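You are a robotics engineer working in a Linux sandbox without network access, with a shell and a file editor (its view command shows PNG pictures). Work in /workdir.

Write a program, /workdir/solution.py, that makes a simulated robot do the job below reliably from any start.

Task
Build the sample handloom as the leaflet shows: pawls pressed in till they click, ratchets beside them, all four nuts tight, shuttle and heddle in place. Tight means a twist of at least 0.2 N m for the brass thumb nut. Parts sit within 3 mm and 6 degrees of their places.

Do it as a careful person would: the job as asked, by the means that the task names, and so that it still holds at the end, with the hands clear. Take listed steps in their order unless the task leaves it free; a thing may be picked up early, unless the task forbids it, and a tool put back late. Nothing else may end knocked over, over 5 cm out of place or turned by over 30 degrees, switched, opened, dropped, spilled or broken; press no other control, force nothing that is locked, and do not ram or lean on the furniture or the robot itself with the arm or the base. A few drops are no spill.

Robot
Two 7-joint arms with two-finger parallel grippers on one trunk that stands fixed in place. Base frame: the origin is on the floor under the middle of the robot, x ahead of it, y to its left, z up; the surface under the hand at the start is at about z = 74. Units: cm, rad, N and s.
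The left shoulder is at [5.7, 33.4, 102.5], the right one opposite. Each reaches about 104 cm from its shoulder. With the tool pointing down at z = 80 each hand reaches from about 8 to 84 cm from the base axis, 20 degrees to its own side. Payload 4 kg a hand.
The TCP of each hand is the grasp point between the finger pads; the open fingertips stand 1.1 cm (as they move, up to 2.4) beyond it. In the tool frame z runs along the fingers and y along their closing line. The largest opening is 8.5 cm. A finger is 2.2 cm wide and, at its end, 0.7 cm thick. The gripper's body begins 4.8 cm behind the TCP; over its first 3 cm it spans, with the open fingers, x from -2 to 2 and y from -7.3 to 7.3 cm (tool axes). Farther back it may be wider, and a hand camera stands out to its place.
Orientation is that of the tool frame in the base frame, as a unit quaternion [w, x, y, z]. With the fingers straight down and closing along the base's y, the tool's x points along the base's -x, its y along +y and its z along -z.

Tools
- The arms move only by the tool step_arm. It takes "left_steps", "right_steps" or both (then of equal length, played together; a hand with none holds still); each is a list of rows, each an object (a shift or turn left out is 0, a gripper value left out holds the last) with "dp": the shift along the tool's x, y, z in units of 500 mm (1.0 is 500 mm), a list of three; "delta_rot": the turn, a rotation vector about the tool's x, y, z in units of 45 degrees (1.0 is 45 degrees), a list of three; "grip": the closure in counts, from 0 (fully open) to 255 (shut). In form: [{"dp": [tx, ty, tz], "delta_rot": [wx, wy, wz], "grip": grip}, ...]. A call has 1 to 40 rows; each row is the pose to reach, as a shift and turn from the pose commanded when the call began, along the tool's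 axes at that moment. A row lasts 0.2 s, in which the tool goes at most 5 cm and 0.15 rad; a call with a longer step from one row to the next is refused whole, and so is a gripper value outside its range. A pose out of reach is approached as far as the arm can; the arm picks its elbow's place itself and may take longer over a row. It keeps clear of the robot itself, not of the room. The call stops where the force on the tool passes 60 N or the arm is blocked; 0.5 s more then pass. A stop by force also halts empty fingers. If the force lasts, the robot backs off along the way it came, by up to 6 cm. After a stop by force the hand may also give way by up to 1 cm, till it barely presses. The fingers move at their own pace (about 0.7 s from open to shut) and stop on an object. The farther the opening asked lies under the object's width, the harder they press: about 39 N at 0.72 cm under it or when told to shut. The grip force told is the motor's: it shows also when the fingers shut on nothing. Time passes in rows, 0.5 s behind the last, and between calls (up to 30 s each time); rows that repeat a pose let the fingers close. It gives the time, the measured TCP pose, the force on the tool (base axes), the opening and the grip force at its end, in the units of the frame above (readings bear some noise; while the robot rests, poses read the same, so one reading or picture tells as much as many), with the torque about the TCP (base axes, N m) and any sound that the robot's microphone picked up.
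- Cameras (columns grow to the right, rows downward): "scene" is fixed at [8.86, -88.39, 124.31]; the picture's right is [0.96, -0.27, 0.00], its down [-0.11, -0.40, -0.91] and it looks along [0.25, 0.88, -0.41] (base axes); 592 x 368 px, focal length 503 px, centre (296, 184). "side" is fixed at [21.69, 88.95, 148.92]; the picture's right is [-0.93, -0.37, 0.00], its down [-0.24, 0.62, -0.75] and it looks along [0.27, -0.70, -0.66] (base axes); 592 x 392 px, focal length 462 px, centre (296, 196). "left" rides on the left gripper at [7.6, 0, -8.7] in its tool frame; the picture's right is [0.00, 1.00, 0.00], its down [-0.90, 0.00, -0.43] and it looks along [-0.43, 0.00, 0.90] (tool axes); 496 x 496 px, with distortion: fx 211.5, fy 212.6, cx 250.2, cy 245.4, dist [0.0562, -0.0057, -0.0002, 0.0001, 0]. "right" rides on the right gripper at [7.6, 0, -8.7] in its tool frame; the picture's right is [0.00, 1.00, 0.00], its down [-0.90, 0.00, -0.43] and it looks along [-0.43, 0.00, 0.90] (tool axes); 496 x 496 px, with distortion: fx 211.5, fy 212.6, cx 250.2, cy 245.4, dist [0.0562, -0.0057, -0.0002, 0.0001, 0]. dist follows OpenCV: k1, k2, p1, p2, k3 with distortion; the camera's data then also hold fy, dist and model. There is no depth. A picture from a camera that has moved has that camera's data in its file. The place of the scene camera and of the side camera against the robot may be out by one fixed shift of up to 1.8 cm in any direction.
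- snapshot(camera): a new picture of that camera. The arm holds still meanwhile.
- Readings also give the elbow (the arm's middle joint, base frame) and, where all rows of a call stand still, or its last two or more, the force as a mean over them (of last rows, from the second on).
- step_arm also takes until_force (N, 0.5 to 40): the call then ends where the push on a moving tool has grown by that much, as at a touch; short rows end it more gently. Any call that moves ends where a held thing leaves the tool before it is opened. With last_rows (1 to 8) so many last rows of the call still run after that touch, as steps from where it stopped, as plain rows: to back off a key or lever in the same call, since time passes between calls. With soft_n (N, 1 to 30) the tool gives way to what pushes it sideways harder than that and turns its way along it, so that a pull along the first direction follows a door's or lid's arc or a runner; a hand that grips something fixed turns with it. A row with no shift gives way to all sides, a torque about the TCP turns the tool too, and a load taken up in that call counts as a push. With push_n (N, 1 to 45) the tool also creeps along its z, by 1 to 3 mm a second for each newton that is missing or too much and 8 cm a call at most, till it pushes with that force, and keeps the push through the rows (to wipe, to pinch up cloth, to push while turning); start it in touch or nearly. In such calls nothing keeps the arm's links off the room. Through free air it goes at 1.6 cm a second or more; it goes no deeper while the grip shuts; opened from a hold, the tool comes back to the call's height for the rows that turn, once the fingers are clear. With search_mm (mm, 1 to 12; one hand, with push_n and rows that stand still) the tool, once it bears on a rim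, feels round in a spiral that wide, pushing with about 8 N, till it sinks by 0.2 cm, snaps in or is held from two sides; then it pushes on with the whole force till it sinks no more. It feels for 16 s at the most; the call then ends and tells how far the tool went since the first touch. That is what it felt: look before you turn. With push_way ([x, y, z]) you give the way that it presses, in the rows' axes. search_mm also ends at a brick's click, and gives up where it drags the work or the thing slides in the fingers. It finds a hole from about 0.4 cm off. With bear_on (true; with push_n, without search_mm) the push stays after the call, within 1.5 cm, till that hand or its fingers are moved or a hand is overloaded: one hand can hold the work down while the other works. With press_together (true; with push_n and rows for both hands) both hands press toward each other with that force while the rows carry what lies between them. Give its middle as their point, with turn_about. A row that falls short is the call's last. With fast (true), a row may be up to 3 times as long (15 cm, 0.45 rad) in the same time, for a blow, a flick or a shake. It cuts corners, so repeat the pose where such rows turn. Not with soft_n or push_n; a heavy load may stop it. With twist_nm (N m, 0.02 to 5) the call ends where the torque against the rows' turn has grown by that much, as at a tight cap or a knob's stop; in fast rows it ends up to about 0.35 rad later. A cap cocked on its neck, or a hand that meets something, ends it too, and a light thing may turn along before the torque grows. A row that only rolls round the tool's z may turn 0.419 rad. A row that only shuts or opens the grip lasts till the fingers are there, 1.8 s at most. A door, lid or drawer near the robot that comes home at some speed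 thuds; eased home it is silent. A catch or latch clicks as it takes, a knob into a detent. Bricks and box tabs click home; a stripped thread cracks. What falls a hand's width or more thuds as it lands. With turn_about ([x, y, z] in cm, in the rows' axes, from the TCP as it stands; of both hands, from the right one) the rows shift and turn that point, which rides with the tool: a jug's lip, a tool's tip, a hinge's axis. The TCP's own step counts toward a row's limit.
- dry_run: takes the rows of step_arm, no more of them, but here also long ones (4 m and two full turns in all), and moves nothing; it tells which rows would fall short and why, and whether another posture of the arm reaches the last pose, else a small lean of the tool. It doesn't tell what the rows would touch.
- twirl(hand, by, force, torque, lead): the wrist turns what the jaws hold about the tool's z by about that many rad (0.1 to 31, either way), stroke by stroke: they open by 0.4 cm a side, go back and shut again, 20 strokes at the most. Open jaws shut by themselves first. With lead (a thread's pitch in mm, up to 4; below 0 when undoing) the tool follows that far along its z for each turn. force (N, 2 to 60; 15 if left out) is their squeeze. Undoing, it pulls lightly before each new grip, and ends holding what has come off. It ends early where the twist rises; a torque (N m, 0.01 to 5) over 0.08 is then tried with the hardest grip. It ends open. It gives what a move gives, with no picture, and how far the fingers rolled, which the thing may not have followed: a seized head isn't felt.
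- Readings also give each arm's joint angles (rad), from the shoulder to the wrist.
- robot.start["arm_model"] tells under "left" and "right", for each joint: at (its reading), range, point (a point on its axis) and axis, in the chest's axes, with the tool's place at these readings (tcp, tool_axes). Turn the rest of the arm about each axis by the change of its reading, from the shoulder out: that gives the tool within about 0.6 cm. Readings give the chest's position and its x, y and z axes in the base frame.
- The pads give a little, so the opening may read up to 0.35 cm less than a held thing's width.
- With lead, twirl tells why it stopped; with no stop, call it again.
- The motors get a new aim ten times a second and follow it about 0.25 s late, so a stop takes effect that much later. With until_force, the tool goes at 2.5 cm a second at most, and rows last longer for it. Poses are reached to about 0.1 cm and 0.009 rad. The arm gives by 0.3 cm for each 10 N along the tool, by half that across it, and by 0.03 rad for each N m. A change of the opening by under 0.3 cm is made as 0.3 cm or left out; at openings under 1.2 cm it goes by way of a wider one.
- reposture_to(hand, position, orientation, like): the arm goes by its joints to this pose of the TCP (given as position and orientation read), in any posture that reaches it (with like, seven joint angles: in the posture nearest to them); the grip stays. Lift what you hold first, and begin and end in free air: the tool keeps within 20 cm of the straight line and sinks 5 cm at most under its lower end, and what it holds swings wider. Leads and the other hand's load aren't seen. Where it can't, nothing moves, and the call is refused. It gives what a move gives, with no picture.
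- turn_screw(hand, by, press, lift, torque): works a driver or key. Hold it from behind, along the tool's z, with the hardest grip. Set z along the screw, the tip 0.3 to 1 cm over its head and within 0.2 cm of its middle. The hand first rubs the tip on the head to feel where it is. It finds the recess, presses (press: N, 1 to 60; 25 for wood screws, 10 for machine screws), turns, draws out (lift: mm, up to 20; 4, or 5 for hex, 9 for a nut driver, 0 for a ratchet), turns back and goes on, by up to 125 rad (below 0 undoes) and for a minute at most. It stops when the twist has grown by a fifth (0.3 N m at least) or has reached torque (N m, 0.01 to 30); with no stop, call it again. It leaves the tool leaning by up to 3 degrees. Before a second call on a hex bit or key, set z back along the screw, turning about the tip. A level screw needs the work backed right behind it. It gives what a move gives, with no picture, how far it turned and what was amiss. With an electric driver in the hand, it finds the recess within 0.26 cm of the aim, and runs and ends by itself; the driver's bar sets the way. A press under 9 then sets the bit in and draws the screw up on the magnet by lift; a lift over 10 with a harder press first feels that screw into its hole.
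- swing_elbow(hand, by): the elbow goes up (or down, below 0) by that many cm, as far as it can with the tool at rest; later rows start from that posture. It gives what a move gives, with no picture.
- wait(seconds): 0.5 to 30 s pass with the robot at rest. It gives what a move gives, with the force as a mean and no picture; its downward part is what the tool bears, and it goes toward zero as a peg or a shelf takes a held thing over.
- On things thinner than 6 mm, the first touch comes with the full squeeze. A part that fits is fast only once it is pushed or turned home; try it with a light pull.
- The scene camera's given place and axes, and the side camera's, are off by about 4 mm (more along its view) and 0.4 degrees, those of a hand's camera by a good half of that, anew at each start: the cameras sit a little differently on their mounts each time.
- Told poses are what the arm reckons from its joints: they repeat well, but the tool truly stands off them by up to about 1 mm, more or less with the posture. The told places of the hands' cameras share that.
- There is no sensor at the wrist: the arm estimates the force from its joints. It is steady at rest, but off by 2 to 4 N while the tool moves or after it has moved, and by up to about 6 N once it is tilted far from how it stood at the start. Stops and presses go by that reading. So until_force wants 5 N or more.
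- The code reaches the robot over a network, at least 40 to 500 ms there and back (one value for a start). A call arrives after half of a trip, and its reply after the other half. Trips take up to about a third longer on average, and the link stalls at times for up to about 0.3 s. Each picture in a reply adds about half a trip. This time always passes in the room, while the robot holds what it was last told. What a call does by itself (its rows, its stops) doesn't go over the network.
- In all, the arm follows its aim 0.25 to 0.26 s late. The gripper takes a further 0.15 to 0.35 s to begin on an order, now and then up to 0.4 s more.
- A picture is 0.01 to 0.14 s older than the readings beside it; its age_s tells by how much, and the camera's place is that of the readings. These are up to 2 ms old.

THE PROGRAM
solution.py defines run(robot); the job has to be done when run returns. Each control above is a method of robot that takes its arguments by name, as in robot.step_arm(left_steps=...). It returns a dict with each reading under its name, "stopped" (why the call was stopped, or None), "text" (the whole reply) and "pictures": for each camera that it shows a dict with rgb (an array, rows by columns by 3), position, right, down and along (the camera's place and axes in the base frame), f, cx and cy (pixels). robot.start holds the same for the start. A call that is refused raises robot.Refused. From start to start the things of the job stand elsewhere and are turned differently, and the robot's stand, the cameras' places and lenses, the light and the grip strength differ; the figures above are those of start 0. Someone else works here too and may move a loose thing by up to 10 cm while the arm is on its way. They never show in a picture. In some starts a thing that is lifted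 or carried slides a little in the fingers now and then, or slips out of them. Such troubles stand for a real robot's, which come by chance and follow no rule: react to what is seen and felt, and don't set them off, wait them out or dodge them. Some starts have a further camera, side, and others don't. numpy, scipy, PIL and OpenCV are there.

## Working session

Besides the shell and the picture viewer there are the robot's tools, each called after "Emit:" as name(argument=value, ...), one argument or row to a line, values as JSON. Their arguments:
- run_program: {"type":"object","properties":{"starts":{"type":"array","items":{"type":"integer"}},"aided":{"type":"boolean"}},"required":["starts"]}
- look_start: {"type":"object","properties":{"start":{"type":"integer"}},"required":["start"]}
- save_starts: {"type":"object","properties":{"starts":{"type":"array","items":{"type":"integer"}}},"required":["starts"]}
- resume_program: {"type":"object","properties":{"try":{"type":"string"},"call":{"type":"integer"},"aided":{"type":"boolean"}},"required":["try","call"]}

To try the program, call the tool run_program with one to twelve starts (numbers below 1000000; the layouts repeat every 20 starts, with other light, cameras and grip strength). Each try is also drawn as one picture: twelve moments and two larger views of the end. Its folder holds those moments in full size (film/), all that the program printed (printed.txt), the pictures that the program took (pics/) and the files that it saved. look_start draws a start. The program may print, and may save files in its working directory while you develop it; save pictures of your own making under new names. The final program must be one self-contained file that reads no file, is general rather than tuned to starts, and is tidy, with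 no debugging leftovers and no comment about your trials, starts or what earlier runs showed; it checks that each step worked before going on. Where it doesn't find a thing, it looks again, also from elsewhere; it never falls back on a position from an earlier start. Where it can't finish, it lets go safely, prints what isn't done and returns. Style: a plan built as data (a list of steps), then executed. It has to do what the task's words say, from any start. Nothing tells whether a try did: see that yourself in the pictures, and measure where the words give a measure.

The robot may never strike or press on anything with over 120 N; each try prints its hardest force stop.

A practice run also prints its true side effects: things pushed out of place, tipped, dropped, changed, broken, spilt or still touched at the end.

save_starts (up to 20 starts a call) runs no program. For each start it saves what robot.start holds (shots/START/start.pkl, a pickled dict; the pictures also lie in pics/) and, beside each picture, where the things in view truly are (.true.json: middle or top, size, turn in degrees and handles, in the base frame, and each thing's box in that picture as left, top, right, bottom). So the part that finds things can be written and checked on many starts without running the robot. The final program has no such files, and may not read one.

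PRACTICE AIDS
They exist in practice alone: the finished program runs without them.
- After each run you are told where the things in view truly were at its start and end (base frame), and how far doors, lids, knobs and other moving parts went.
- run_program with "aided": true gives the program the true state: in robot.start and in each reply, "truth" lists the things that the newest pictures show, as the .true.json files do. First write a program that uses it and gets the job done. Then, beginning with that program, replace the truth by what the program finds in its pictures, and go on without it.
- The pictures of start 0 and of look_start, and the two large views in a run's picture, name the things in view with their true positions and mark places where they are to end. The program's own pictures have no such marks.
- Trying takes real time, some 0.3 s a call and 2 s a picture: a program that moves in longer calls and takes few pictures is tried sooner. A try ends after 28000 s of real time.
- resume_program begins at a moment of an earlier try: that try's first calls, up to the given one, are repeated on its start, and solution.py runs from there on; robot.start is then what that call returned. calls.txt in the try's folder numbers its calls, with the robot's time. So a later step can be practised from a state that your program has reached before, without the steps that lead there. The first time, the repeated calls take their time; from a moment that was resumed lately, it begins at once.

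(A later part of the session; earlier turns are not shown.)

```bash
cd /workdir; cat src/c_vision.py src/d_arm.py
```

```text
# ---------------------------------------------------------------- pictures and edge fitting

class View:
    """One picture with its camera. The mount is the camera's measured error on its bracket."""

    def __init__(self, picture, mount=None, blockers=Solids()):
        self.rgb = picture["rgb"]
        self.smooth = cv2.GaussianBlur(self.rgb.astype(np.float32), (0, 0), 0.7)
        self.told = frame(picture["position"], picture["down"], picture["along"])
        self.mount = np.eye(4) if mount is None else mount
        self.blockers, self.likelihoods = blockers, None
        self.focal = np.array([picture["f"], picture.get("fy", picture["f"])])
        self.centre = np.array([picture["cx"], picture["cy"]]) - 0.5
        self.k1, self.k2 = picture.get("dist", (0, 0))[:2]

    @property
    def pose(self):
        return self.told @ self.mount

    @property
    def eye(self):
        return self.pose[:3, 3]

    def moved(self, T):
        view = copy.copy(self)
        view.told, view.blockers = T @ self.told, self.blockers.moved(T)
        return view

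    def project(self, points):
        T = self.pose
        c = (points - T[:3, 3]) @ T[:3, :3]
        xy = c[..., :2] / np.maximum(c[..., 2:], 0.1)
        r2 = np.minimum((xy ** 2).sum(-1, keepdims=True), 4)
        return xy * (1 + self.k1 * r2 + self.k2 * r2 ** 2) * self.focal + self.centre

    def rays(self, pixels):
        xy = seen = (np.asarray(pixels, float) - self.centre) / self.focal
        for _ in range(6):
            r2 = (xy ** 2).sum(-1, keepdims=True)
            xy = seen / (1 + self.k1 * r2 + self.k2 * r2 ** 2)
        return unit(np.concatenate([xy, np.ones_like(r2)], -1) @ self.pose[:3, :3].T)

    def on_plane(self, pixels, z):
        rays = self.rays(pixels)
        return self.eye + rays * (z - self.eye[2]) / np.minimum(rays[..., 2:], -1e-3)

    def shows(self, points, others=Solids()):
        """Which points lie in the picture with nothing in front of them."""
        pixels = self.project(points)
        ok = ((pixels > 10) & (pixels < np.array(self.rgb.shape[1::-1]) - 11)).all(-1)
        ok[ok] = ~self.blockers.hides(points[ok], self.eye, -0.15)
        ok[ok] = ~others.hides(points[ok], self.eye, 0.06)
        return ok

    def sample(self, pixels, image=None):
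        image = self.smooth if image is None else image
        flat = np.float32(pixels).reshape(-1, 2)
        padded = np.concatenate([flat, np.zeros((-len(flat) % 256 + 256, 2), np.float32)]).reshape(-1, 256, 2)
        values = cv2.remap(image, padded, None, cv2.INTER_LINEAR, borderMode=cv2.BORDER_CONSTANT)
        return values.reshape(-1, *image.shape[2:])[:len(flat)].reshape(pixels.shape[:-1] + image.shape[2:])


@dataclass
class Edges:
    """A shape's edge points in one picture, and the nearest edge of the picture across each."""
    points: np.ndarray
    tangents: np.ndarray
    pixels: np.ndarray
    slopes: np.ndarray
    misses: np.ndarray
    strengths: np.ndarray


def match_edges(view, shape, T, others, reach):
    points, tangents = shape.outline(apply(inv(T), view.eye))
    points, tangents = apply(T, points), tangents @ T[:3, :3].T
    keep = norm(np.cross(tangents, unit(points - view.eye)), axis=1) > 0.25
    keep[keep] = view.shows(points[keep], others)
    points, tangents = points[keep], tangents[keep]
    pixels = view.project(points)
    along = unit(view.project(points + 0.01 * tangents) - pixels)
    across = along[:, ::-1] * (1, -1)
    slopes = np.stack([((view.project(points + 0.01 * axis) - pixels) * across).sum(1) for axis in (X, Y, Z)], 1) * 100
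    offsets = np.arange(-reach - 1.5, reach + 1.6, 0.5)
    line = pixels[:, None] + offsets[:, None] * across[:, None]
    profile = sum(view.sample(line + side * along[:, None]) for side in (-1.2, 0, 1.2)) / 3
    change = norm(profile[:, 2:] - profile[:, :-2], axis=2)
    contrast = change / (20 + profile[:, 1:-1].mean(2))
    peak = (change[:, 1:-1] >= change[:, :-2]) & (change[:, 1:-1] > change[:, 2:])
    merit = peak * np.sqrt(np.minimum(contrast[:, 1:-1], 0.3)) * np.exp(-0.5 * (offsets[2:-2] / reach * 1.3) ** 2)
    rows, best = np.arange(len(points)), merit.argmax(1) + 1
    a, b, c = (change[rows, best + k] for k in (-1, 0, 1))
    fine = np.clip(0.25 * (a - c) / np.minimum(a - 2 * b + c, -1e-6), -0.25, 0.25)
    strengths = np.clip((contrast[rows, best] - 0.025) / 0.06, 0, 1) * (merit.max(1) > 0)
    return Edges(points, tangents, pixels, slopes, offsets[best + 1] + fine, strengths)


def traced(view, shape, T, others):
    """Those edges of a shape that show clearly in one picture, each set exactly onto the picture's edge."""
    edges, trace = match_edges(view, shape, T, others, 3), copy.copy(shape)
    points = edges.points + edges.slopes * (edges.misses / (edges.slopes ** 2).sum(1))[:, None]
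    clear = edges.strengths > 0.6
    trace.points, trace.tangents = apply(inv(T), points[clear]), edges.tangents[clear] @ T[:3, :3]
    trace.solids, trace.long_axis = Solids(), np.zeros(3)
    return trace


def trust(edges, reach):
    return edges.strengths / (1 + (edges.misses / (0.1 * reach ** 2 + 0.3)) ** 2) ** 2


def leeway(turn_deg, shift_cm, T=np.eye(4)):
    """The weight that holds a fit near its first guess, from spreads about and along T's axes."""
    weights = np.zeros((6, 6))
    for at, spread in ((0, np.radians(turn_deg)), (3, shift_cm)):
        weights[at:at + 3, at:at + 3] = T[:3, :3] @ np.diag(np.ones(3) / np.square(spread)) @ T[:3, :3].T
    return weights


FREE = leeway(30, 2)
ON_BASE_LEVEL = leeway((0.002, 0.002, 5), (1, 1, 0.002))
EDGE_NOISE = 1.0


@dataclass
class Fit:
    pose: np.ndarray
    support: float
    count: int
    merit: float = 0.0

    def worth(self):
        """Of two fits that are borne out equally well, the one that accounts for more edges is the better."""
        return self.support + 0.35 * np.log(self.count + 20)


def best_of(fits):
    return max(fits, key=lambda fit: fit.support)


def twist_between(A, B):
    return np.r_[A[:3, :3] @ rotvec_between(A, B), B[:3, 3] - A[:3, 3]]


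def fit_pose(views, shape, guess, others=Solids(), hold=FREE, reaches=(6, 4, 3, 2, 2), start=None):
    """Moves the shape from the guess till its edges lie on those of the pictures."""
    T = guess if start is None else start
    for reach in reaches:
        normal, pull = hold.copy(), -hold @ twist_between(guess, T)
        for view in views:
            edges = match_edges(view, shape, T, others, reach)
            rows = np.c_[np.cross(edges.points - T[:3, 3], edges.slopes), edges.slopes]
            weighted = rows.T * trust(edges, reach) / EDGE_NOISE ** 2
            normal += weighted @ rows
            pull += weighted @ edges.misses
        T = nudged(T, np.linalg.solve(normal, pull))
    return rate_pose(views, shape, T, others)


def rate_pose(views, shape, T, others=Solids()):
    """The share of the shape's edge points that lie on edges of the pictures.

    Of a long shape, the few edges that fix it lengthwise count as much as all the others.
    """
    found = [match_edges(view, shape, T, others, 2) for view in views]
    hits = np.concatenate([edges.strengths * np.exp(-0.5 * (edges.misses / 0.8) ** 2) for edges in found])
    support = hits.sum() / (len(hits) + 3)
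    if shape.long_axis.any():
        across = (unit(np.concatenate([edges.slopes for edges in found])) @ T[:3, :3] @ shape.long_axis) ** 2
        support = (support + hits @ across / (across.sum() + 2)) / 2
    return Fit(T, support, len(hits))


def fit_mount(views, shape, T, others, height_spread):
    """Finds a hand camera's error on its bracket from pictures of one level thing. Returns its pose."""
    first, hold = T, np.zeros((12, 12))
    hold[:6, :6], hold[6:, 6:] = leeway((0.03, 0.03, 20), (3, 3, height_spread)), leeway(0.15, 0.1)
    mount = views[0].mount
    for reach in (8, 8, 6, 5, 4, 3, 2, 2, 2, 2):
        normal, pull = hold.copy(), -hold @ np.r_[twist_between(first, T), twist_between(np.eye(4), mount)]
        for view in views:
            edges = match_edges(view, shape, T, others, reach)
            axes = view.told[:3, :3]
            rows = np.c_[np.cross(edges.points - T[:3, 3], edges.slopes), edges.slopes,
                         -np.cross(edges.points - view.eye, edges.slopes) @ axes, -edges.slopes @ axes]
            weighted = rows.T * trust(edges, reach) / EDGE_NOISE ** 2
            normal += weighted @ rows
            pull += weighted @ edges.misses
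        step = np.linalg.solve(normal, pull)
        T = nudged(T, step[:6])
        mount[:] = nudged(mount, step[6:])
    return T


# ---------------------------------------------------------------- arms

class Trouble(Exception):
    """A step did not go as meant."""


class Slipped(Trouble):
    """A part has left the fingers before its time."""


class Lost(Trouble):
    """A part is nowhere to be seen."""


class Unfinished(Exception):
    """The job cannot go on."""


DOWN = turn(Y, 180)
CAMERA = shift(7.574, 0, -8.765) @ turn(Z, 90) @ turn(X, -25.48)
WRIST_POINT = (0, 0, -30.95)
WIDE = 8.5


class Kinematics:
    """One arm's joints, from the model that the robot gives."""

    def __init__(self, model, chest, side):
        self.zero, self.limits = np.array(model["at"]), np.array(model["range"])
        self.points = apply(chest, model["point"])
        self.axes = unit(np.array(model["axis"])) @ chest[:3, :3].T
        self.tool = chest @ frame(model["tcp"], *model["tool_axes"][1:])
        self.side, self.shoulder = side, self.points[1]

    def forward(self, q):
        """The tool's pose and the points and axes of the joints."""
        R, p, points, axes = np.eye(3), np.zeros(3), [], []
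        for point, axis, angle in zip(self.points, self.axes, q - self.zero):
            points.append(R @ point + p)
            axes.append(R @ axis)
            R = R @ cv2.Rodrigues(axis * angle)[0]
            p = points[-1] - R @ point
        T = shift(p)
        T[:3, :3] = R
        return T @ self.tool, np.array(points), np.array(axes)

    def solve(self, T, q, rounds=30, elbow=None):
        """The joints nearest to q that reach T, with the third joint held at elbow if that is given."""
        q = np.array(q, float)
        free = np.ones(7)
        if elbow is not None:
            q[2], free[2] = elbow, 0
        for _ in range(rounds):
            now, points, axes = self.forward(q)
            error = np.r_[now[:3, :3] @ cv2.Rodrigues(now[:3, :3].T @ T[:3, :3])[0][:, 0], (T - now)[:3, 3] / 30]
            if norm(error) < 2e-3:
                return q
            J = np.r_[axes.T, np.cross(axes, now[:3, 3] - points).T / 30] * free
            step = J.T @ np.linalg.solve(J @ J.T + 1e-3 * np.eye(6), error)
            q += step * min(1, 0.6 / norm(step))
            q[3] = max(q[3], 0.1)
        return None

    def margin(self, q):
        """How far the joints are from their limits and from a stretched arm, in rad."""
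        return -1 if q is None else min((q - self.limits[:, 0]).min(), (self.limits[:, 1] - q).min(), q[3] - 0.12)

    def spans(self, T):
        """Whether the arm is long enough for a tool pose, and the hand then clear of the other shoulder."""
        ends = apply(T, (WRIST_POINT, (0, 0, 0)))
        apart = norm((ends - self.shoulder * (1, -1, 1))[:, :2], axis=1).min()
        return 26 < norm(ends[0] - self.shoulder) < 73.2 and apart > 30

    def posture(self, T, wanted=0.15):
        """Easy joint angles for a tool pose, elbow up and a little out; None if it is out of reach."""
        if not self.spans(T):
            return None
        wrist = apply(T, WRIST_POINT) - self.shoulder
        bearing = np.arctan2(wrist[1], wrist[0]) * -self.side
        for elbow in (-0.6, -1.1, 0.0, -1.6):
            q = self.solve(T, (bearing - 0.1, 0.8, elbow, 1.4, 0.4, 1.2, 0.0), elbow=elbow)
            if q is not None:
                q = (q + np.pi) % (2 * np.pi) - np.pi
                if self.margin(q) > wanted:
                    return q
        return None

    def track(self, poses, q):
        """The joints at the end of a path and the least margin on the way."""
        least = 9
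        for T in poses:
            q = self.solve(T, q, 10)
            least = min(least, self.margin(q))
            if q is None:
                break
        return q, least


def between(A, B, step_cm, step_deg=7.5):
    """Poses from just after A up to B."""
    distance, angle = gap(A, B)
    count = max(1, int(np.ceil(max(distance / step_cm, angle / step_deg))))
    return [blend(A, B, k / count) for k in range(1, count + 1)]


def lean_of(T):
    """The least turn that takes a tool from straight down to the way it points, as a rotation vector."""
    return unit(np.cross(-Z, T[:3, 2])) * np.radians(tilt_of(-T[:3, 2]))


class Hand:
    """One arm with its gripper and camera, and the latest readings of them."""

    def __init__(self, robot, name):
        self.robot, self.name, self.side = robot, name, 1 if name == "left" else -1
        start = robot.start
        chest = frame(start["chest position"], *start["chest axes"][1:])
        self.arm = Kinematics(start["arm_model"][name], chest, self.side)
        self.mount = np.eye(4)
        self.offsets, self.bias, self.clicked = [np.zeros(3)], np.zeros(3), False
        self.read(start)

    def read(self, reply):
        """Takes a reply's readings. The position is brought into line with the camera's told place."""
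        w, x, y, z = reply[self.name + "_orientation"]
        self.told = shift(reply[self.name + "_position"]) @ spin(Rotation.from_quat([x, y, z, w]).as_rotvec())
        self.pose = shift(np.median(self.offsets[-12:], axis=0) + self.bias) @ self.told
        self.joints = np.array(reply[self.name + "_joint angles"])
        self.opening = reply[self.name + "_grip_width"]
        self.force = np.array(reply[self.name + "_wrist_force"])
        self.clicked |= any(sound in reply.get("text", "").partition("heard")[2] for sound in ("snap", "click"))
        self.reply = reply

    def look(self):
        view = View(self.robot.snapshot(camera=self.name)["pictures"][self.name], self.mount)
        self.offsets.append((view.told @ inv(CAMERA) - self.told)[:3, 3])
        view.told[:3, 3] += self.bias
        self.pose = view.told @ inv(CAMERA)
        view.blockers = gripper(self.opening).moved(self.pose)
        return view

    def solids(self):
        """The hand and the forearm as they stand."""
        wrist, elbow = apply(self.pose, WRIST_POINT), np.array(self.reply[self.name + "_elbow"])
        forearm = rod(Z, (0, norm(elbow - wrist)), 6).moved(frame(wrist, self.pose[:3, 2], elbow - wrist))
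        return (gripper(self.opening) + WRIST).moved(self.pose) + forearm

    def correct(self, step, views):
        """Shifts this arm's reckoning of the room, also in the pictures that it has taken."""
        self.bias = self.bias + step
        for T in [self.pose] + [view.told for view in views]:
            T[:3, 3] += step

    def call(self, control, **arguments):
        try:
            self.read(getattr(self.robot, control)(**arguments))
        except self.robot.Refused as refusal:
            raise Trouble(f"the {self.name} arm refuses a move ({refusal})") from refusal
        return self.reply

    def play(self, poses, opening=None, **options):
        """Takes the tool through the poses, one a row. Returns why it was stopped, or None."""
        for first in range(0, len(poses), 40):
            rows = [{"dp": list(apply(inv(self.pose), T[:3, 3]) / 50),
                     "delta_rot": list(rotvec_between(self.pose, T) / (np.pi / 4))} for T in poses[first:first + 40]]
            if opening is not None:
                rows[0]["grip"] = int(np.clip(round(255 * (1 - opening / WIDE)), 0, 255))
            self.call("step_arm", **{self.name + "_steps": rows}, **options)
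            if self.reply["stopped"] or gap(self.pose, poses[first:first + 40][-1])[0] > 0.8:
                return self.reply["stopped"] or "fell short"
        return None

    def move(self, T, step_cm=4.0, **options):
        return self.play(between(self.pose, T, step_cm), **options)

    def lift(self, rise):
        return self.move(shift(0, 0, rise) @ self.pose, 1.0)

    def draw_back(self, distance):
        return self.move(self.pose @ shift(0, 0, -distance), 1.5)

    def stay(self, rows=1, opening=None, **options):
        return self.play([self.pose] * rows, opening, **options)

    def grip(self, opening):
        self.stay(1, opening)

    def press(self, force, rows=5, **options):
        """Pushes straight down with a force, whichever way the tool points."""
        self.stay(rows, push_n=force, push_way=list(-self.pose[2, :3]), **options)

    def reposture(self, T, joints):
        x, y, z, w = Rotation.from_matrix(T[:3, :3]).as_quat()
        self.call("reposture_to", hand=self.name, position=list(T[:3, 3]), orientation=[w, x, y, z], like=list(joints))

    def crossing(self, start, goal, joints):
        """A path round the shoulder to the goal, turning the way that the wrist allows."""
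        hub = self.arm.shoulder[:2]
        a, b = (complex(*(T[:2, 3] - hub)) for T in (start, goal))
        sweep = np.angle(b / a)
        change = goal[:3, :3] @ start[:3, :3].T
        yaw = np.arctan2(change[1, 0] - change[0, 1], change[0, 0] + change[1, 1])
        by_joints = -self.side * (joints - self.joints)[[0, 2, 4, 6]] @ (1, -0.7, 0.7, 1)
        yaw += 2 * np.pi * round((by_joints - yaw) / (2 * np.pi))
        lean, final = (spin(lean_of(T)) for T in (start, goal))
        level, aim = inv(lean) @ start, inv(final) @ goal
        rest = (spin(-yaw * Z) @ aim @ inv(level))[:2, 0]
        yaw += np.arctan2(rest[1], rest[0])
        length = np.hypot(abs(abs(b) - abs(a)) + abs(sweep) * max(abs(a), abs(b)), goal[2, 3] - start[2, 3])
        count = int(max(length / 4, (abs(yaw) + norm(rotvec_between(lean, final))) / 0.13)) + 1
        path = []
        for share in np.arange(1, count + 1) / count:
            T = blend(lean, final, share) @ spin(share * yaw * Z) @ level
            point = (abs(a) + share * (abs(b) - abs(a))) * np.exp(1j * (np.angle(a) + share * sweep))
            T[:3, 3] = hub[0] + point.real, hub[1] + point.imag, start[2, 3] + share * (goal[2, 3] - start[2, 3])
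            path.append(T)
        return path
```

```bash
cd /workdir; cat src/e_kinds.py src/f_find.py
```

```text
# ---------------------------------------------------------------- the kinds of part

@dataclass
class Hold:
    """A way to take a part: the point between the pads, the line they close on, how far the tips may pass it."""
    point: tuple
    axis: np.ndarray
    width: float
    bites: tuple
    cost: float = 0.0


@dataclass(eq=False)
class Kind:
    """Twins are the turns that leave a part as it was, flips those that only leave it looking much the same.

    Rests are the ways it may lie, the right way up first. The core is what has the materials' colours.
    The entry is how far over its seat it first meets the loom.
    """
    name: str
    shape: Shape
    materials: dict
    twins: list
    flips: list
    rests: list
    holds: list
    entry: float = 0.0
    core: Solids = None

    def __post_init__(self):
        core = self.core or self.shape.solids
        points = np.random.default_rng(0).uniform(self.shape.skin.min(0) - 1.2, self.shape.skin.max(0) + 1.2, (9000, 3))
        distance = core.distance(points)
        self.inside, self.around = points[distance < -0.1][:100], points[(distance > 0.45) & (distance < 1.1)][:160]
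        self.outward = unit(np.column_stack([core.distance(self.around + 0.1 * axis) - core.distance(self.around)
                                             for axis in (X, Y, Z)]))
        self.ups = np.array([(rest @ twin)[2, :3] for rest in self.rests for twin in self.twins])
        self.small = self.shape.size < 10

    def tidied(self, T):
        """The same pose, with a round part spun so that its frame lies as level as it can."""
        if self.shape is BEAM:
            return frame(T[:3, 3], T[:3, 1], Z - T[2, 1] * T[:3, 1])
        if self.shape is NUT:
            axis = T[:3, 2] * np.copysign(1, T[2, 2])
            return frame(T[:3, 3], np.cross(Z, axis) if tilt_of(axis) > 0.5 else Y, axis)
        return T


def turns(axis, step):
    return [turn(axis, angle) for angle in range(0, 360, step)]


def either_end_up(poses):
    return poses + [turn(X, 180) @ T for T in poses]


SAME = [np.eye(4)]
HALF_TURNS = SAME + [turn(axis, 180) for axis in (Z, X, Y)]
ANY_FACE = SAME + [turn(X, 90), turn(X, -90), turn(Y, 90), turn(Y, -90), turn(X, 180)]
LEANS = [T for angle in (45, 25, 65) for T in (turn(X, angle), turn(Y, angle), turn(X, 90) @ turn(Z, angle))]
DARK = {"dark wood": 1, "pale wood": 0.04}

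BASES = Kind("base", BASE, {"pale wood": 1, "brass": 0.5}, SAME, HALF_TURNS[:2], SAME,
             [Hold((-9.75, 1, -0.8), X, 5.5, (0.3,))], core=BASE.solids[~BASE.solids.is_rod])
PAWLS = Kind("pawl", PAWL, {"red": 1, "orange": 0.3}, either_end_up(turns(Z, 90)), turns(Z, 30)[:3], ANY_FACE[:2],
             [Hold((0, 0, 0.4), Y, 1.2, (0.9, 0.3, -0.1)), Hold((0, 0, 1.7), Y, 1.2, (0.9, 0.3, -0.1, -0.4), 1)], 1.1)
CHEEKS = Kind("cheek", CHEEK, {"red wood": 1, "red": 0.8, "orange": 0.6, "dark wood": 0.5, "pale wood": 0.15},
              turns(Z, 180), HALF_TURNS[::2], ANY_FACE[:2],
              [Hold((0, 0, 1.5), Y, 2.0, (1.4, 0.8, 0.3)), Hold((4.6, 0, 0.5), Y, 2.0, (1.2,), 3),
               Hold((7.3, 0, 0.5), Y, 2.0, (1.2,), 6), Hold((7.3, 0, 0), Z, 5.0, (0.6, 0.1, -0.3, -0.67), 4),
               Hold((11.2, 0, 0), Z, 5.0, (0.6, 0.1), 6)], 8.2)
CLOTH_BEAMS, WARP_BEAMS = (Kind(name, BEAM, {material: 1}, turns(Y, 10), HALF_TURNS[:2], SAME,
                                [Hold((0, -2, 0), X, 3.05, (0.9,))], 1.6, rod(Y, 8.6, 1.53))
                           for name, material in (("cloth beam", "green"), ("warp beam", "cream")))
BEARINGS = Kind("bearing block", BEARING, DARK, SAME, HALF_TURNS, ANY_FACE,
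                [Hold((-1.5, 0, 0), Y, 2.0, (0.35, 0, -0.3)), Hold((-2.1, 0, 0), Y, 2.0, (0.35, 0), 0.4),
                 Hold((0, 0, 0), Y, 2.0, (0.35, 0, -0.3), 1), Hold((1.6, 0, 0), Y, 2.0, (0.35, 0), 1.5),
                 Hold((0, 0, 0), X, 5.8, (0.35, 0, -0.3), 3)], 3.2)
NUTS = Kind("thumb nut", NUT, {"brass": 1}, either_end_up(turns(Z, 30)),
            SAME + [turn(axis, 50 * s) for axis in (X, Y) for s in SIDES], ANY_FACE[:2],
            [Hold((0, 0, 0), Y, 2.56, (0.3, 0, -0.3))], 1.8)
POSTS = Kind("heddle block", POST, DARK, SAME, [shift(0, 0, 0.65) @ T @ shift(0, 0, -0.65) for T in HALF_TURNS], ANY_FACE,
             [Hold((0, 0, 1.1), X, 3.6, (0.6, 0.2, -0.2)), Hold((0, 0, 1.1), Y, 2.0, (0.6, 0.2), 0.7),
              Hold((0, 0, -0.2), X, 3.6, (0.6, 0.2), 1), Hold((0, 0, 0), Z, 5.4, (0.6, 0.2), 2)], 1.3)
SHUTTLES = Kind("shuttle", SHUTTLE, {"orange": 1, "red wood": 0.5, "red": 0.5}, turns(Z, 180), SAME, SAME,
                [Hold((0, 0, 0), X, 2.6, (0.55, 0.3))], 0.6, box(0.95, 10, 0.5))
HEDDLES = Kind("heddle", HEDDLE, {"grey": 1, "cream": 1, "dark wood": 0.6, "pale wood": 0.15}, HALF_TURNS, SAME, ANY_FACE[:4:3],
               [Hold((0, 0, 3.7), X, 1.2, (0.7,)), Hold((0, 6.5, 3.7), Z, 1.4, (-0.2,), 4)], 3.4, box(0.5, 10.15, 3))


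# ---------------------------------------------------------------- finding things

SURE = 0.55

# Each material against the tray's felt: mean and spread of log green, log red/green and log blue/green.
MATERIALS = {
    "felt": [((0, 0, 0), (0.3, 0.07, 0.05)), ((-0.7, -0.08, -0.03), (0.3, 0.1, 0.07))],
    "pale wood": [((1.1, -0.27, -0.46), (0.25, 0.05, 0.06)), ((0.6, -0.2, -0.52), (0.35, 0.06, 0.09))],
    "dark wood": [((0.35, -0.22, -0.27), (0.3, 0.09, 0.08)), ((-0.25, -0.12, -0.38), (0.4, 0.1, 0.11))],
    "red wood": [((0.5, 0.1, -0.7), (0.3, 0.08, 0.16)), ((-0.25, 0.12, -0.72), (0.35, 0.1, 0.17))],
    "brass": [((0.6, -0.22, -0.88), (0.45, 0.1, 0.14)), ((1.5, -0.45, -0.6), (0.25, 0.1, 0.2))],
    "cream": [((1.2, -0.39, -0.26), (0.25, 0.04, 0.04))],
    "green": [((0.7, -1.1, -0.25), (0.35, 0.12, 0.06))],
    "orange": [((0.25, 0.42, -0.9), (0.25, 0.1, 0.16))],
    "red": [((-0.3, 0.7, -0.38), (0.35, 0.16, 0.12))],
    "grey": [((-0.3, -0.45, -0.1), (0.6, 0.1, 0.08)), ((1.3, -0.48, -0.12), (0.4, 0.07, 0.07))],
}


def material_map(view, materials):
    """How likely each pixel is to show one of the materials, which come with weights."""
    r, g, b = np.moveaxis(view.smooth, 2, 0)
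    if view.likelihoods is None:
        felt = view.smooth[(b > 0.85 * g) & (r > 1.5 * g) & (r < 2.6 * g) & (g > 20)]
        felt = np.median(np.r_[felt, np.tile((90, 48, 51), (200, 1))], axis=0)
        red, green, blue = np.moveaxis(np.log((view.smooth + 8) / np.float32(felt + 8)), 2, 0)
        odds = {}
        for name, modes in MATERIALS.items():
            odds[name] = 0
            for mean, spread in modes:
                off = [(tone - m) / s for tone, m, s in zip((green, red - green, blue - green), mean, spread)]
                off[1] = np.where(r > 246, np.maximum(off[1], 0), off[1])
                odds[name] += (1 + sum(o * o for o in off) / 5) ** -4 / float(np.prod(spread) * len(modes))
        total = sum(odds.values())
        view.likelihoods = {name: np.float16(odd / total) for name, odd in odds.items()}
    return sum(weight * np.float32(view.likelihoods[name]) for name, weight in materials.items())


def placed(poses, points):
    return points @ poses[:, :3, :3].transpose(0, 2, 1) + poses[:, None, :3, 3]


class Hull:
    """The places in a region that have a kind's colours in all pictures that show them."""

    def __init__(self, kind, views, region, solids):
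        self.step = 0.4 if kind.small else 0.55
        self.low, high = np.array(region, float)
        axes = [np.arange(a, b, self.step, dtype=np.float32) for a, b in zip(self.low, high)]
        self.filled = np.zeros([len(axis) + 2 for axis in axes], np.float32)
        points = np.stack(np.meshgrid(*axes, indexing="ij"), -1).reshape(-1, 3)
        maps = [material_map(view, kind.materials) for view in views]
        votes = [np.float32((image > 0.3) - 1.5 * (view.likelihoods["felt"] > 0.9)) for view, image in zip(views, maps)]
        kept, values = [], []
        for batch in np.array_split(points, len(points) // 20000 + 1):
            batch = batch[sum(view.sample(view.project(batch), vote) for view, vote in zip(views, votes)) > 1.2]
            total, seen = np.zeros((2, len(batch)))
            for view, image in zip(views, maps):
                shows = view.shows(batch, solids)
                total += shows * np.log(0.12 + view.sample(view.project(batch), image))
                seen += shows
            value = np.clip(np.exp(total / np.maximum(seen, 1)) - 0.12, 0, 1) * seen ** 2 / (seen ** 2 + 1)
            kept.append(batch[value > 0.08])
            values.append(value[value > 0.08])
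        self.points = np.concatenate(kept)
        self.filled.flat[self.cells(self.points)] = np.concatenate(values)

    def cells(self, points):
        index = ((points - self.low) / self.step + 1.5).astype(int)
        return np.ravel_multi_index(np.moveaxis(index, -1, 0), self.filled.shape, mode="clip")

    def at(self, points):
        return self.filled.ravel()[self.cells(points)]

    def score(self, kind, poses):
        """How well the kind fills the hull in each pose, lying low, and leaves none of it at its sides."""
        inside = placed(poses, kind.inside)
        beside = np.abs(poses[:, 2, :3] @ kind.outward.T) < 0.7
        left_over = (self.at(placed(poses, kind.around)) * beside).sum(1) / beside.sum(1)
        raised = np.clip(inside[..., 2].min(1) - TABLE_Z - BOARD_THICK - 0.3, 0, 1.5)
        return self.at(inside).mean(1) - 0.8 * left_over - 0.1 * kind.small * raised

    def best_pose(self, kind, rest, chance, near=None, tilting=False):
        """The best score and pose, level unless it may be tilting, from random tries that are improved round by round."""
        weights = np.float64(self.at(self.points)) ** 3
        if near is not None:
            weights *= np.exp(-(norm(self.points - near, axis=1) / 2) ** 2)
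        count, size = 1000 if near is not None else 3000, kind.shape.size
        poses, axes = np.tile(rest, (count, 1, 1)), np.array([tilting, tilting, 1])
        angles = np.c_[chance.normal(0, 0.3, (count, 2)), chance.uniform(0, 7, count)]
        poses[:, :3, :3] = Rotation.from_euler("xyz", angles * axes).as_matrix() @ rest[:3, :3]
        poses[:, :3, 3] = (chance.choice(self.points, count, p=weights / weights.sum())
                           - np.einsum("nij,nj->ni", poses[:, :3, :3], chance.choice(kind.inside, count)))
        for keep, spread in zip((50, 30, 20, 10, 6, 3, 2), np.geomspace(0.3 * size + 0.3, 0.2, 7)):
            scores = self.score(kind, poses).reshape(count, -1)
            best = np.argsort(-scores.max(1))[:keep]
            poses = np.repeat(poses.reshape(count, -1, 4, 4)[best, scores.argmax(1)[best]], 400 // keep, axis=0)
            steps = chance.normal(0, spread, (len(poses), 6)) * chance.random((len(poses), 6)) ** 2
            steps[::400 // keep], count = 0, keep
            poses[:, :3, :3] = Rotation.from_rotvec(1.5 * steps[:, 3:] * axes / size).as_matrix() @ poses[:, :3, :3]
            poses[:, :3, 3] += steps[:, :3]
        scores = self.score(kind, poses)
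        return scores.max(), poses[scores.argmax()]

    def erase(self, kind, pose):
        """Empties the hull round a part and for a little way over it."""
        solids = kind.shape.solids.moved(pose)
        inside = np.min([solids.distance(self.points - lift * Z) for lift in (0, 1, 2)], axis=0) < 0.6
        self.filled.flat[self.cells(self.points[inside])] = 0
        self.points = self.points[~inside]


def clearest(views, shape, T, solids, count=5):
    """The pictures that show most of a shape."""
    skin = apply(T, shape.skin[::len(shape.skin) // 40 + 1])
    merits = np.array([view.shows(skin, solids).mean() / norm(view.eye - T[:3, 3]) for view in views])
    return [views[i] for i in np.argsort(-merits)[:count] if merits[i] >= 0.4 * merits.max()]


def levelled(kind, T):
    """The nearest pose in which the kind lies as it would on a level top, and how far off that is."""
    up = T[:3, :3] @ kind.ups[np.argmax(kind.ups @ T[2, :3])]
    return nudged(T, np.r_[unit(np.cross(up, Z)) * np.radians(tilt_of(up)), 0, 0, 0]), tilt_of(up)


def settle(kind, views, guesses, solids, hull=None):
    """The best fit from several guesses, their look-alike turns, and jolts of the best so far while it is poor."""
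    fits, floors = [], solids.floors()

    def attempt(guess, hold=leeway(10 if kind.small else 0.5, 1), reaches=(6, 4, 3, 2)):
        fit = fit_pose(views, kind.shape, guess, solids, hold, reaches)
        sunk = max(0, -0.3 - floors.distance(apply(fit.pose, kind.shape.skin[::7])).min())
        filling = hull.score(kind, fit.pose[None])[0] if hull else 0
        fit.merit = fit.worth() + 0.4 * filling + 0.02 * (tilt_of(fit.pose[:3, 2]) < 30) - 0.5 * sunk
        fits.append(fit)
        return fit

    def best():
        return max(fits, key=lambda fit: fit.merit)

    for guess in guesses:
        attempt(guess, leeway((2, 2, 15), 1))
    jolts = [shift(0.7 * s * axis) for axis in (X, Y, Z) for s in SIDES]
    jolts += [turn(axis, 28 * s) for axis in (X, Y, Z) for s in SIDES if kind.small]
    for _ in range(5):
        before = best()
        for flip, slide in itertools.product(kind.flips, kind.shape.slides()):
            attempt(before.pose @ flip @ slide)
        if best().merit > before.merit + 0.04:
            continue
        if best().support > 0.68:
            break
        middle = best().pose
        for jolt in jolts:
            attempt(middle @ jolt)
        if best().merit < before.merit + 0.025:
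            break
    level, off = levelled(kind, best().pose)
    if off < (18 if kind is NUTS else 12):
        fit = attempt(level, leeway((0.1, 0.1, 15), 1), (4, 3, 2, 2))
        nothing_to_lean_on = solids.room(apply(fit.pose, kind.shape.skin) + 0.5 * Z) > 0.3
        fit.merit += 0.2 if kind is NUTS and nothing_to_lean_on else 0.03
    return best()


def believable(kind, fit, solids):
    """Whether a fit is good enough for a part, which also neither floats nor sticks in something else."""
    lodged = not len(solids) or abs(solids.room(apply(fit.pose, kind.shape.skin))) < 1
    return lodged and fit.support > (0.42 if kind.small else SURE)


def with_lowest(kind, guesses):
    """The guesses, and each of them let down to the table."""
    return guesses + [shift(0, 0, TABLE_Z + 0.5 - apply(T, kind.shape.skin)[:, 2].min()) @ T for T in guesses]


def fit_long(kind, hull, guesses, views, solids, chance):
    """How a long part lies in the hull: level as in one of the guesses, or else aslant on other things."""
    fit = settle(kind, views, with_lowest(kind, guesses), solids, hull)
    if fit.support > 0.58 or kind.shape is BASE:
        return fit
    aslant = [hull.best_pose(kind, rest, chance, tilting=True)[1] for rest in kind.rests * 3]
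    return settle(kind, views, [fit.pose] + aslant, solids, hull)


def identify(kinds, hull, pose, views, solids, chance):
    """Which of some small kinds lies at a place of the hull, and how: on one of its faces, or else leaning."""
    options = []

    def attempt(kind, rests):
        rated = [hull.best_pose(kind, rest, chance, pose[:3, 3]) for rest in rests]
        guesses = [T for value, T in rated if value > max(value for value, _ in rated) - 0.3]
        options.append((kind, settle(kind, views, with_lowest(kind, guesses), solids, hull)))
        if DEBUG: fit = options[-1][1]; print('    ', kind.name, ypr(pose), '->', ypr(fit.pose), '%.2f %.2f' % (fit.merit, fit.support), fit.count)  #dbg
        return options[-1][1].support > 0.63

    if not any(attempt(kind, kind.rests) for kind in kinds * 3):
        any(attempt(kind, [lean]) for lean in LEANS for kind in kinds if kind is not NUTS)
    return max(options, key=lambda option: option[1].merit)


def hunt(wanted, views, region, solids):
    """Finds parts of one colour in a region, given as its lowest and highest corner. Wanted lists their kinds."""
    hull, chance = Hull(wanted[0], views, region, solids), np.random.default_rng(len(views))
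    wanted, found = list(wanted), []
    for _ in range(len(wanted) + 4):
        if not wanted or len(hull.points) < 20:
            break
        rated = sorted(((*hull.best_pose(kind, rest, chance), kind) for kind in dict.fromkeys(wanted)
                        for rest in (kind.rests[:1] if kind.small else kind.rests)), key=lambda option: -option[0])
        score, pose, kind = rated[0]
        if score < 0.03:
            break
        near = solids.near(pose[:3, 3], 30)
        clear = clearest(views, kind.shape, pose, near)
        if kind.small:
            other, fit = identify([option[2] for option in rated], hull, pose, clear, near, chance)
        else:
            other, fit = kind, fit_long(kind, hull, [option[1] for option in rated], clear, near, chance)
        if DEBUG: print('  hunt', kind.name, '%.2f' % score, ypr(pose), '->', ypr(fit.pose), '%.2f' % fit.support, fit.count, hull.score(other, fit.pose[None]), believable(other, fit, near))  #dbg
        if hull.score(other, fit.pose[None])[0] > 0.06 and believable(other, fit, near):
            kind, pose = other, fit.pose
            wanted.remove(kind)
            found.append((kind, fit))
            solids = solids + kind.shape.solids.moved(pose)
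        hull.erase(kind, pose)
    return found
DEBUG=False  #dbg
```

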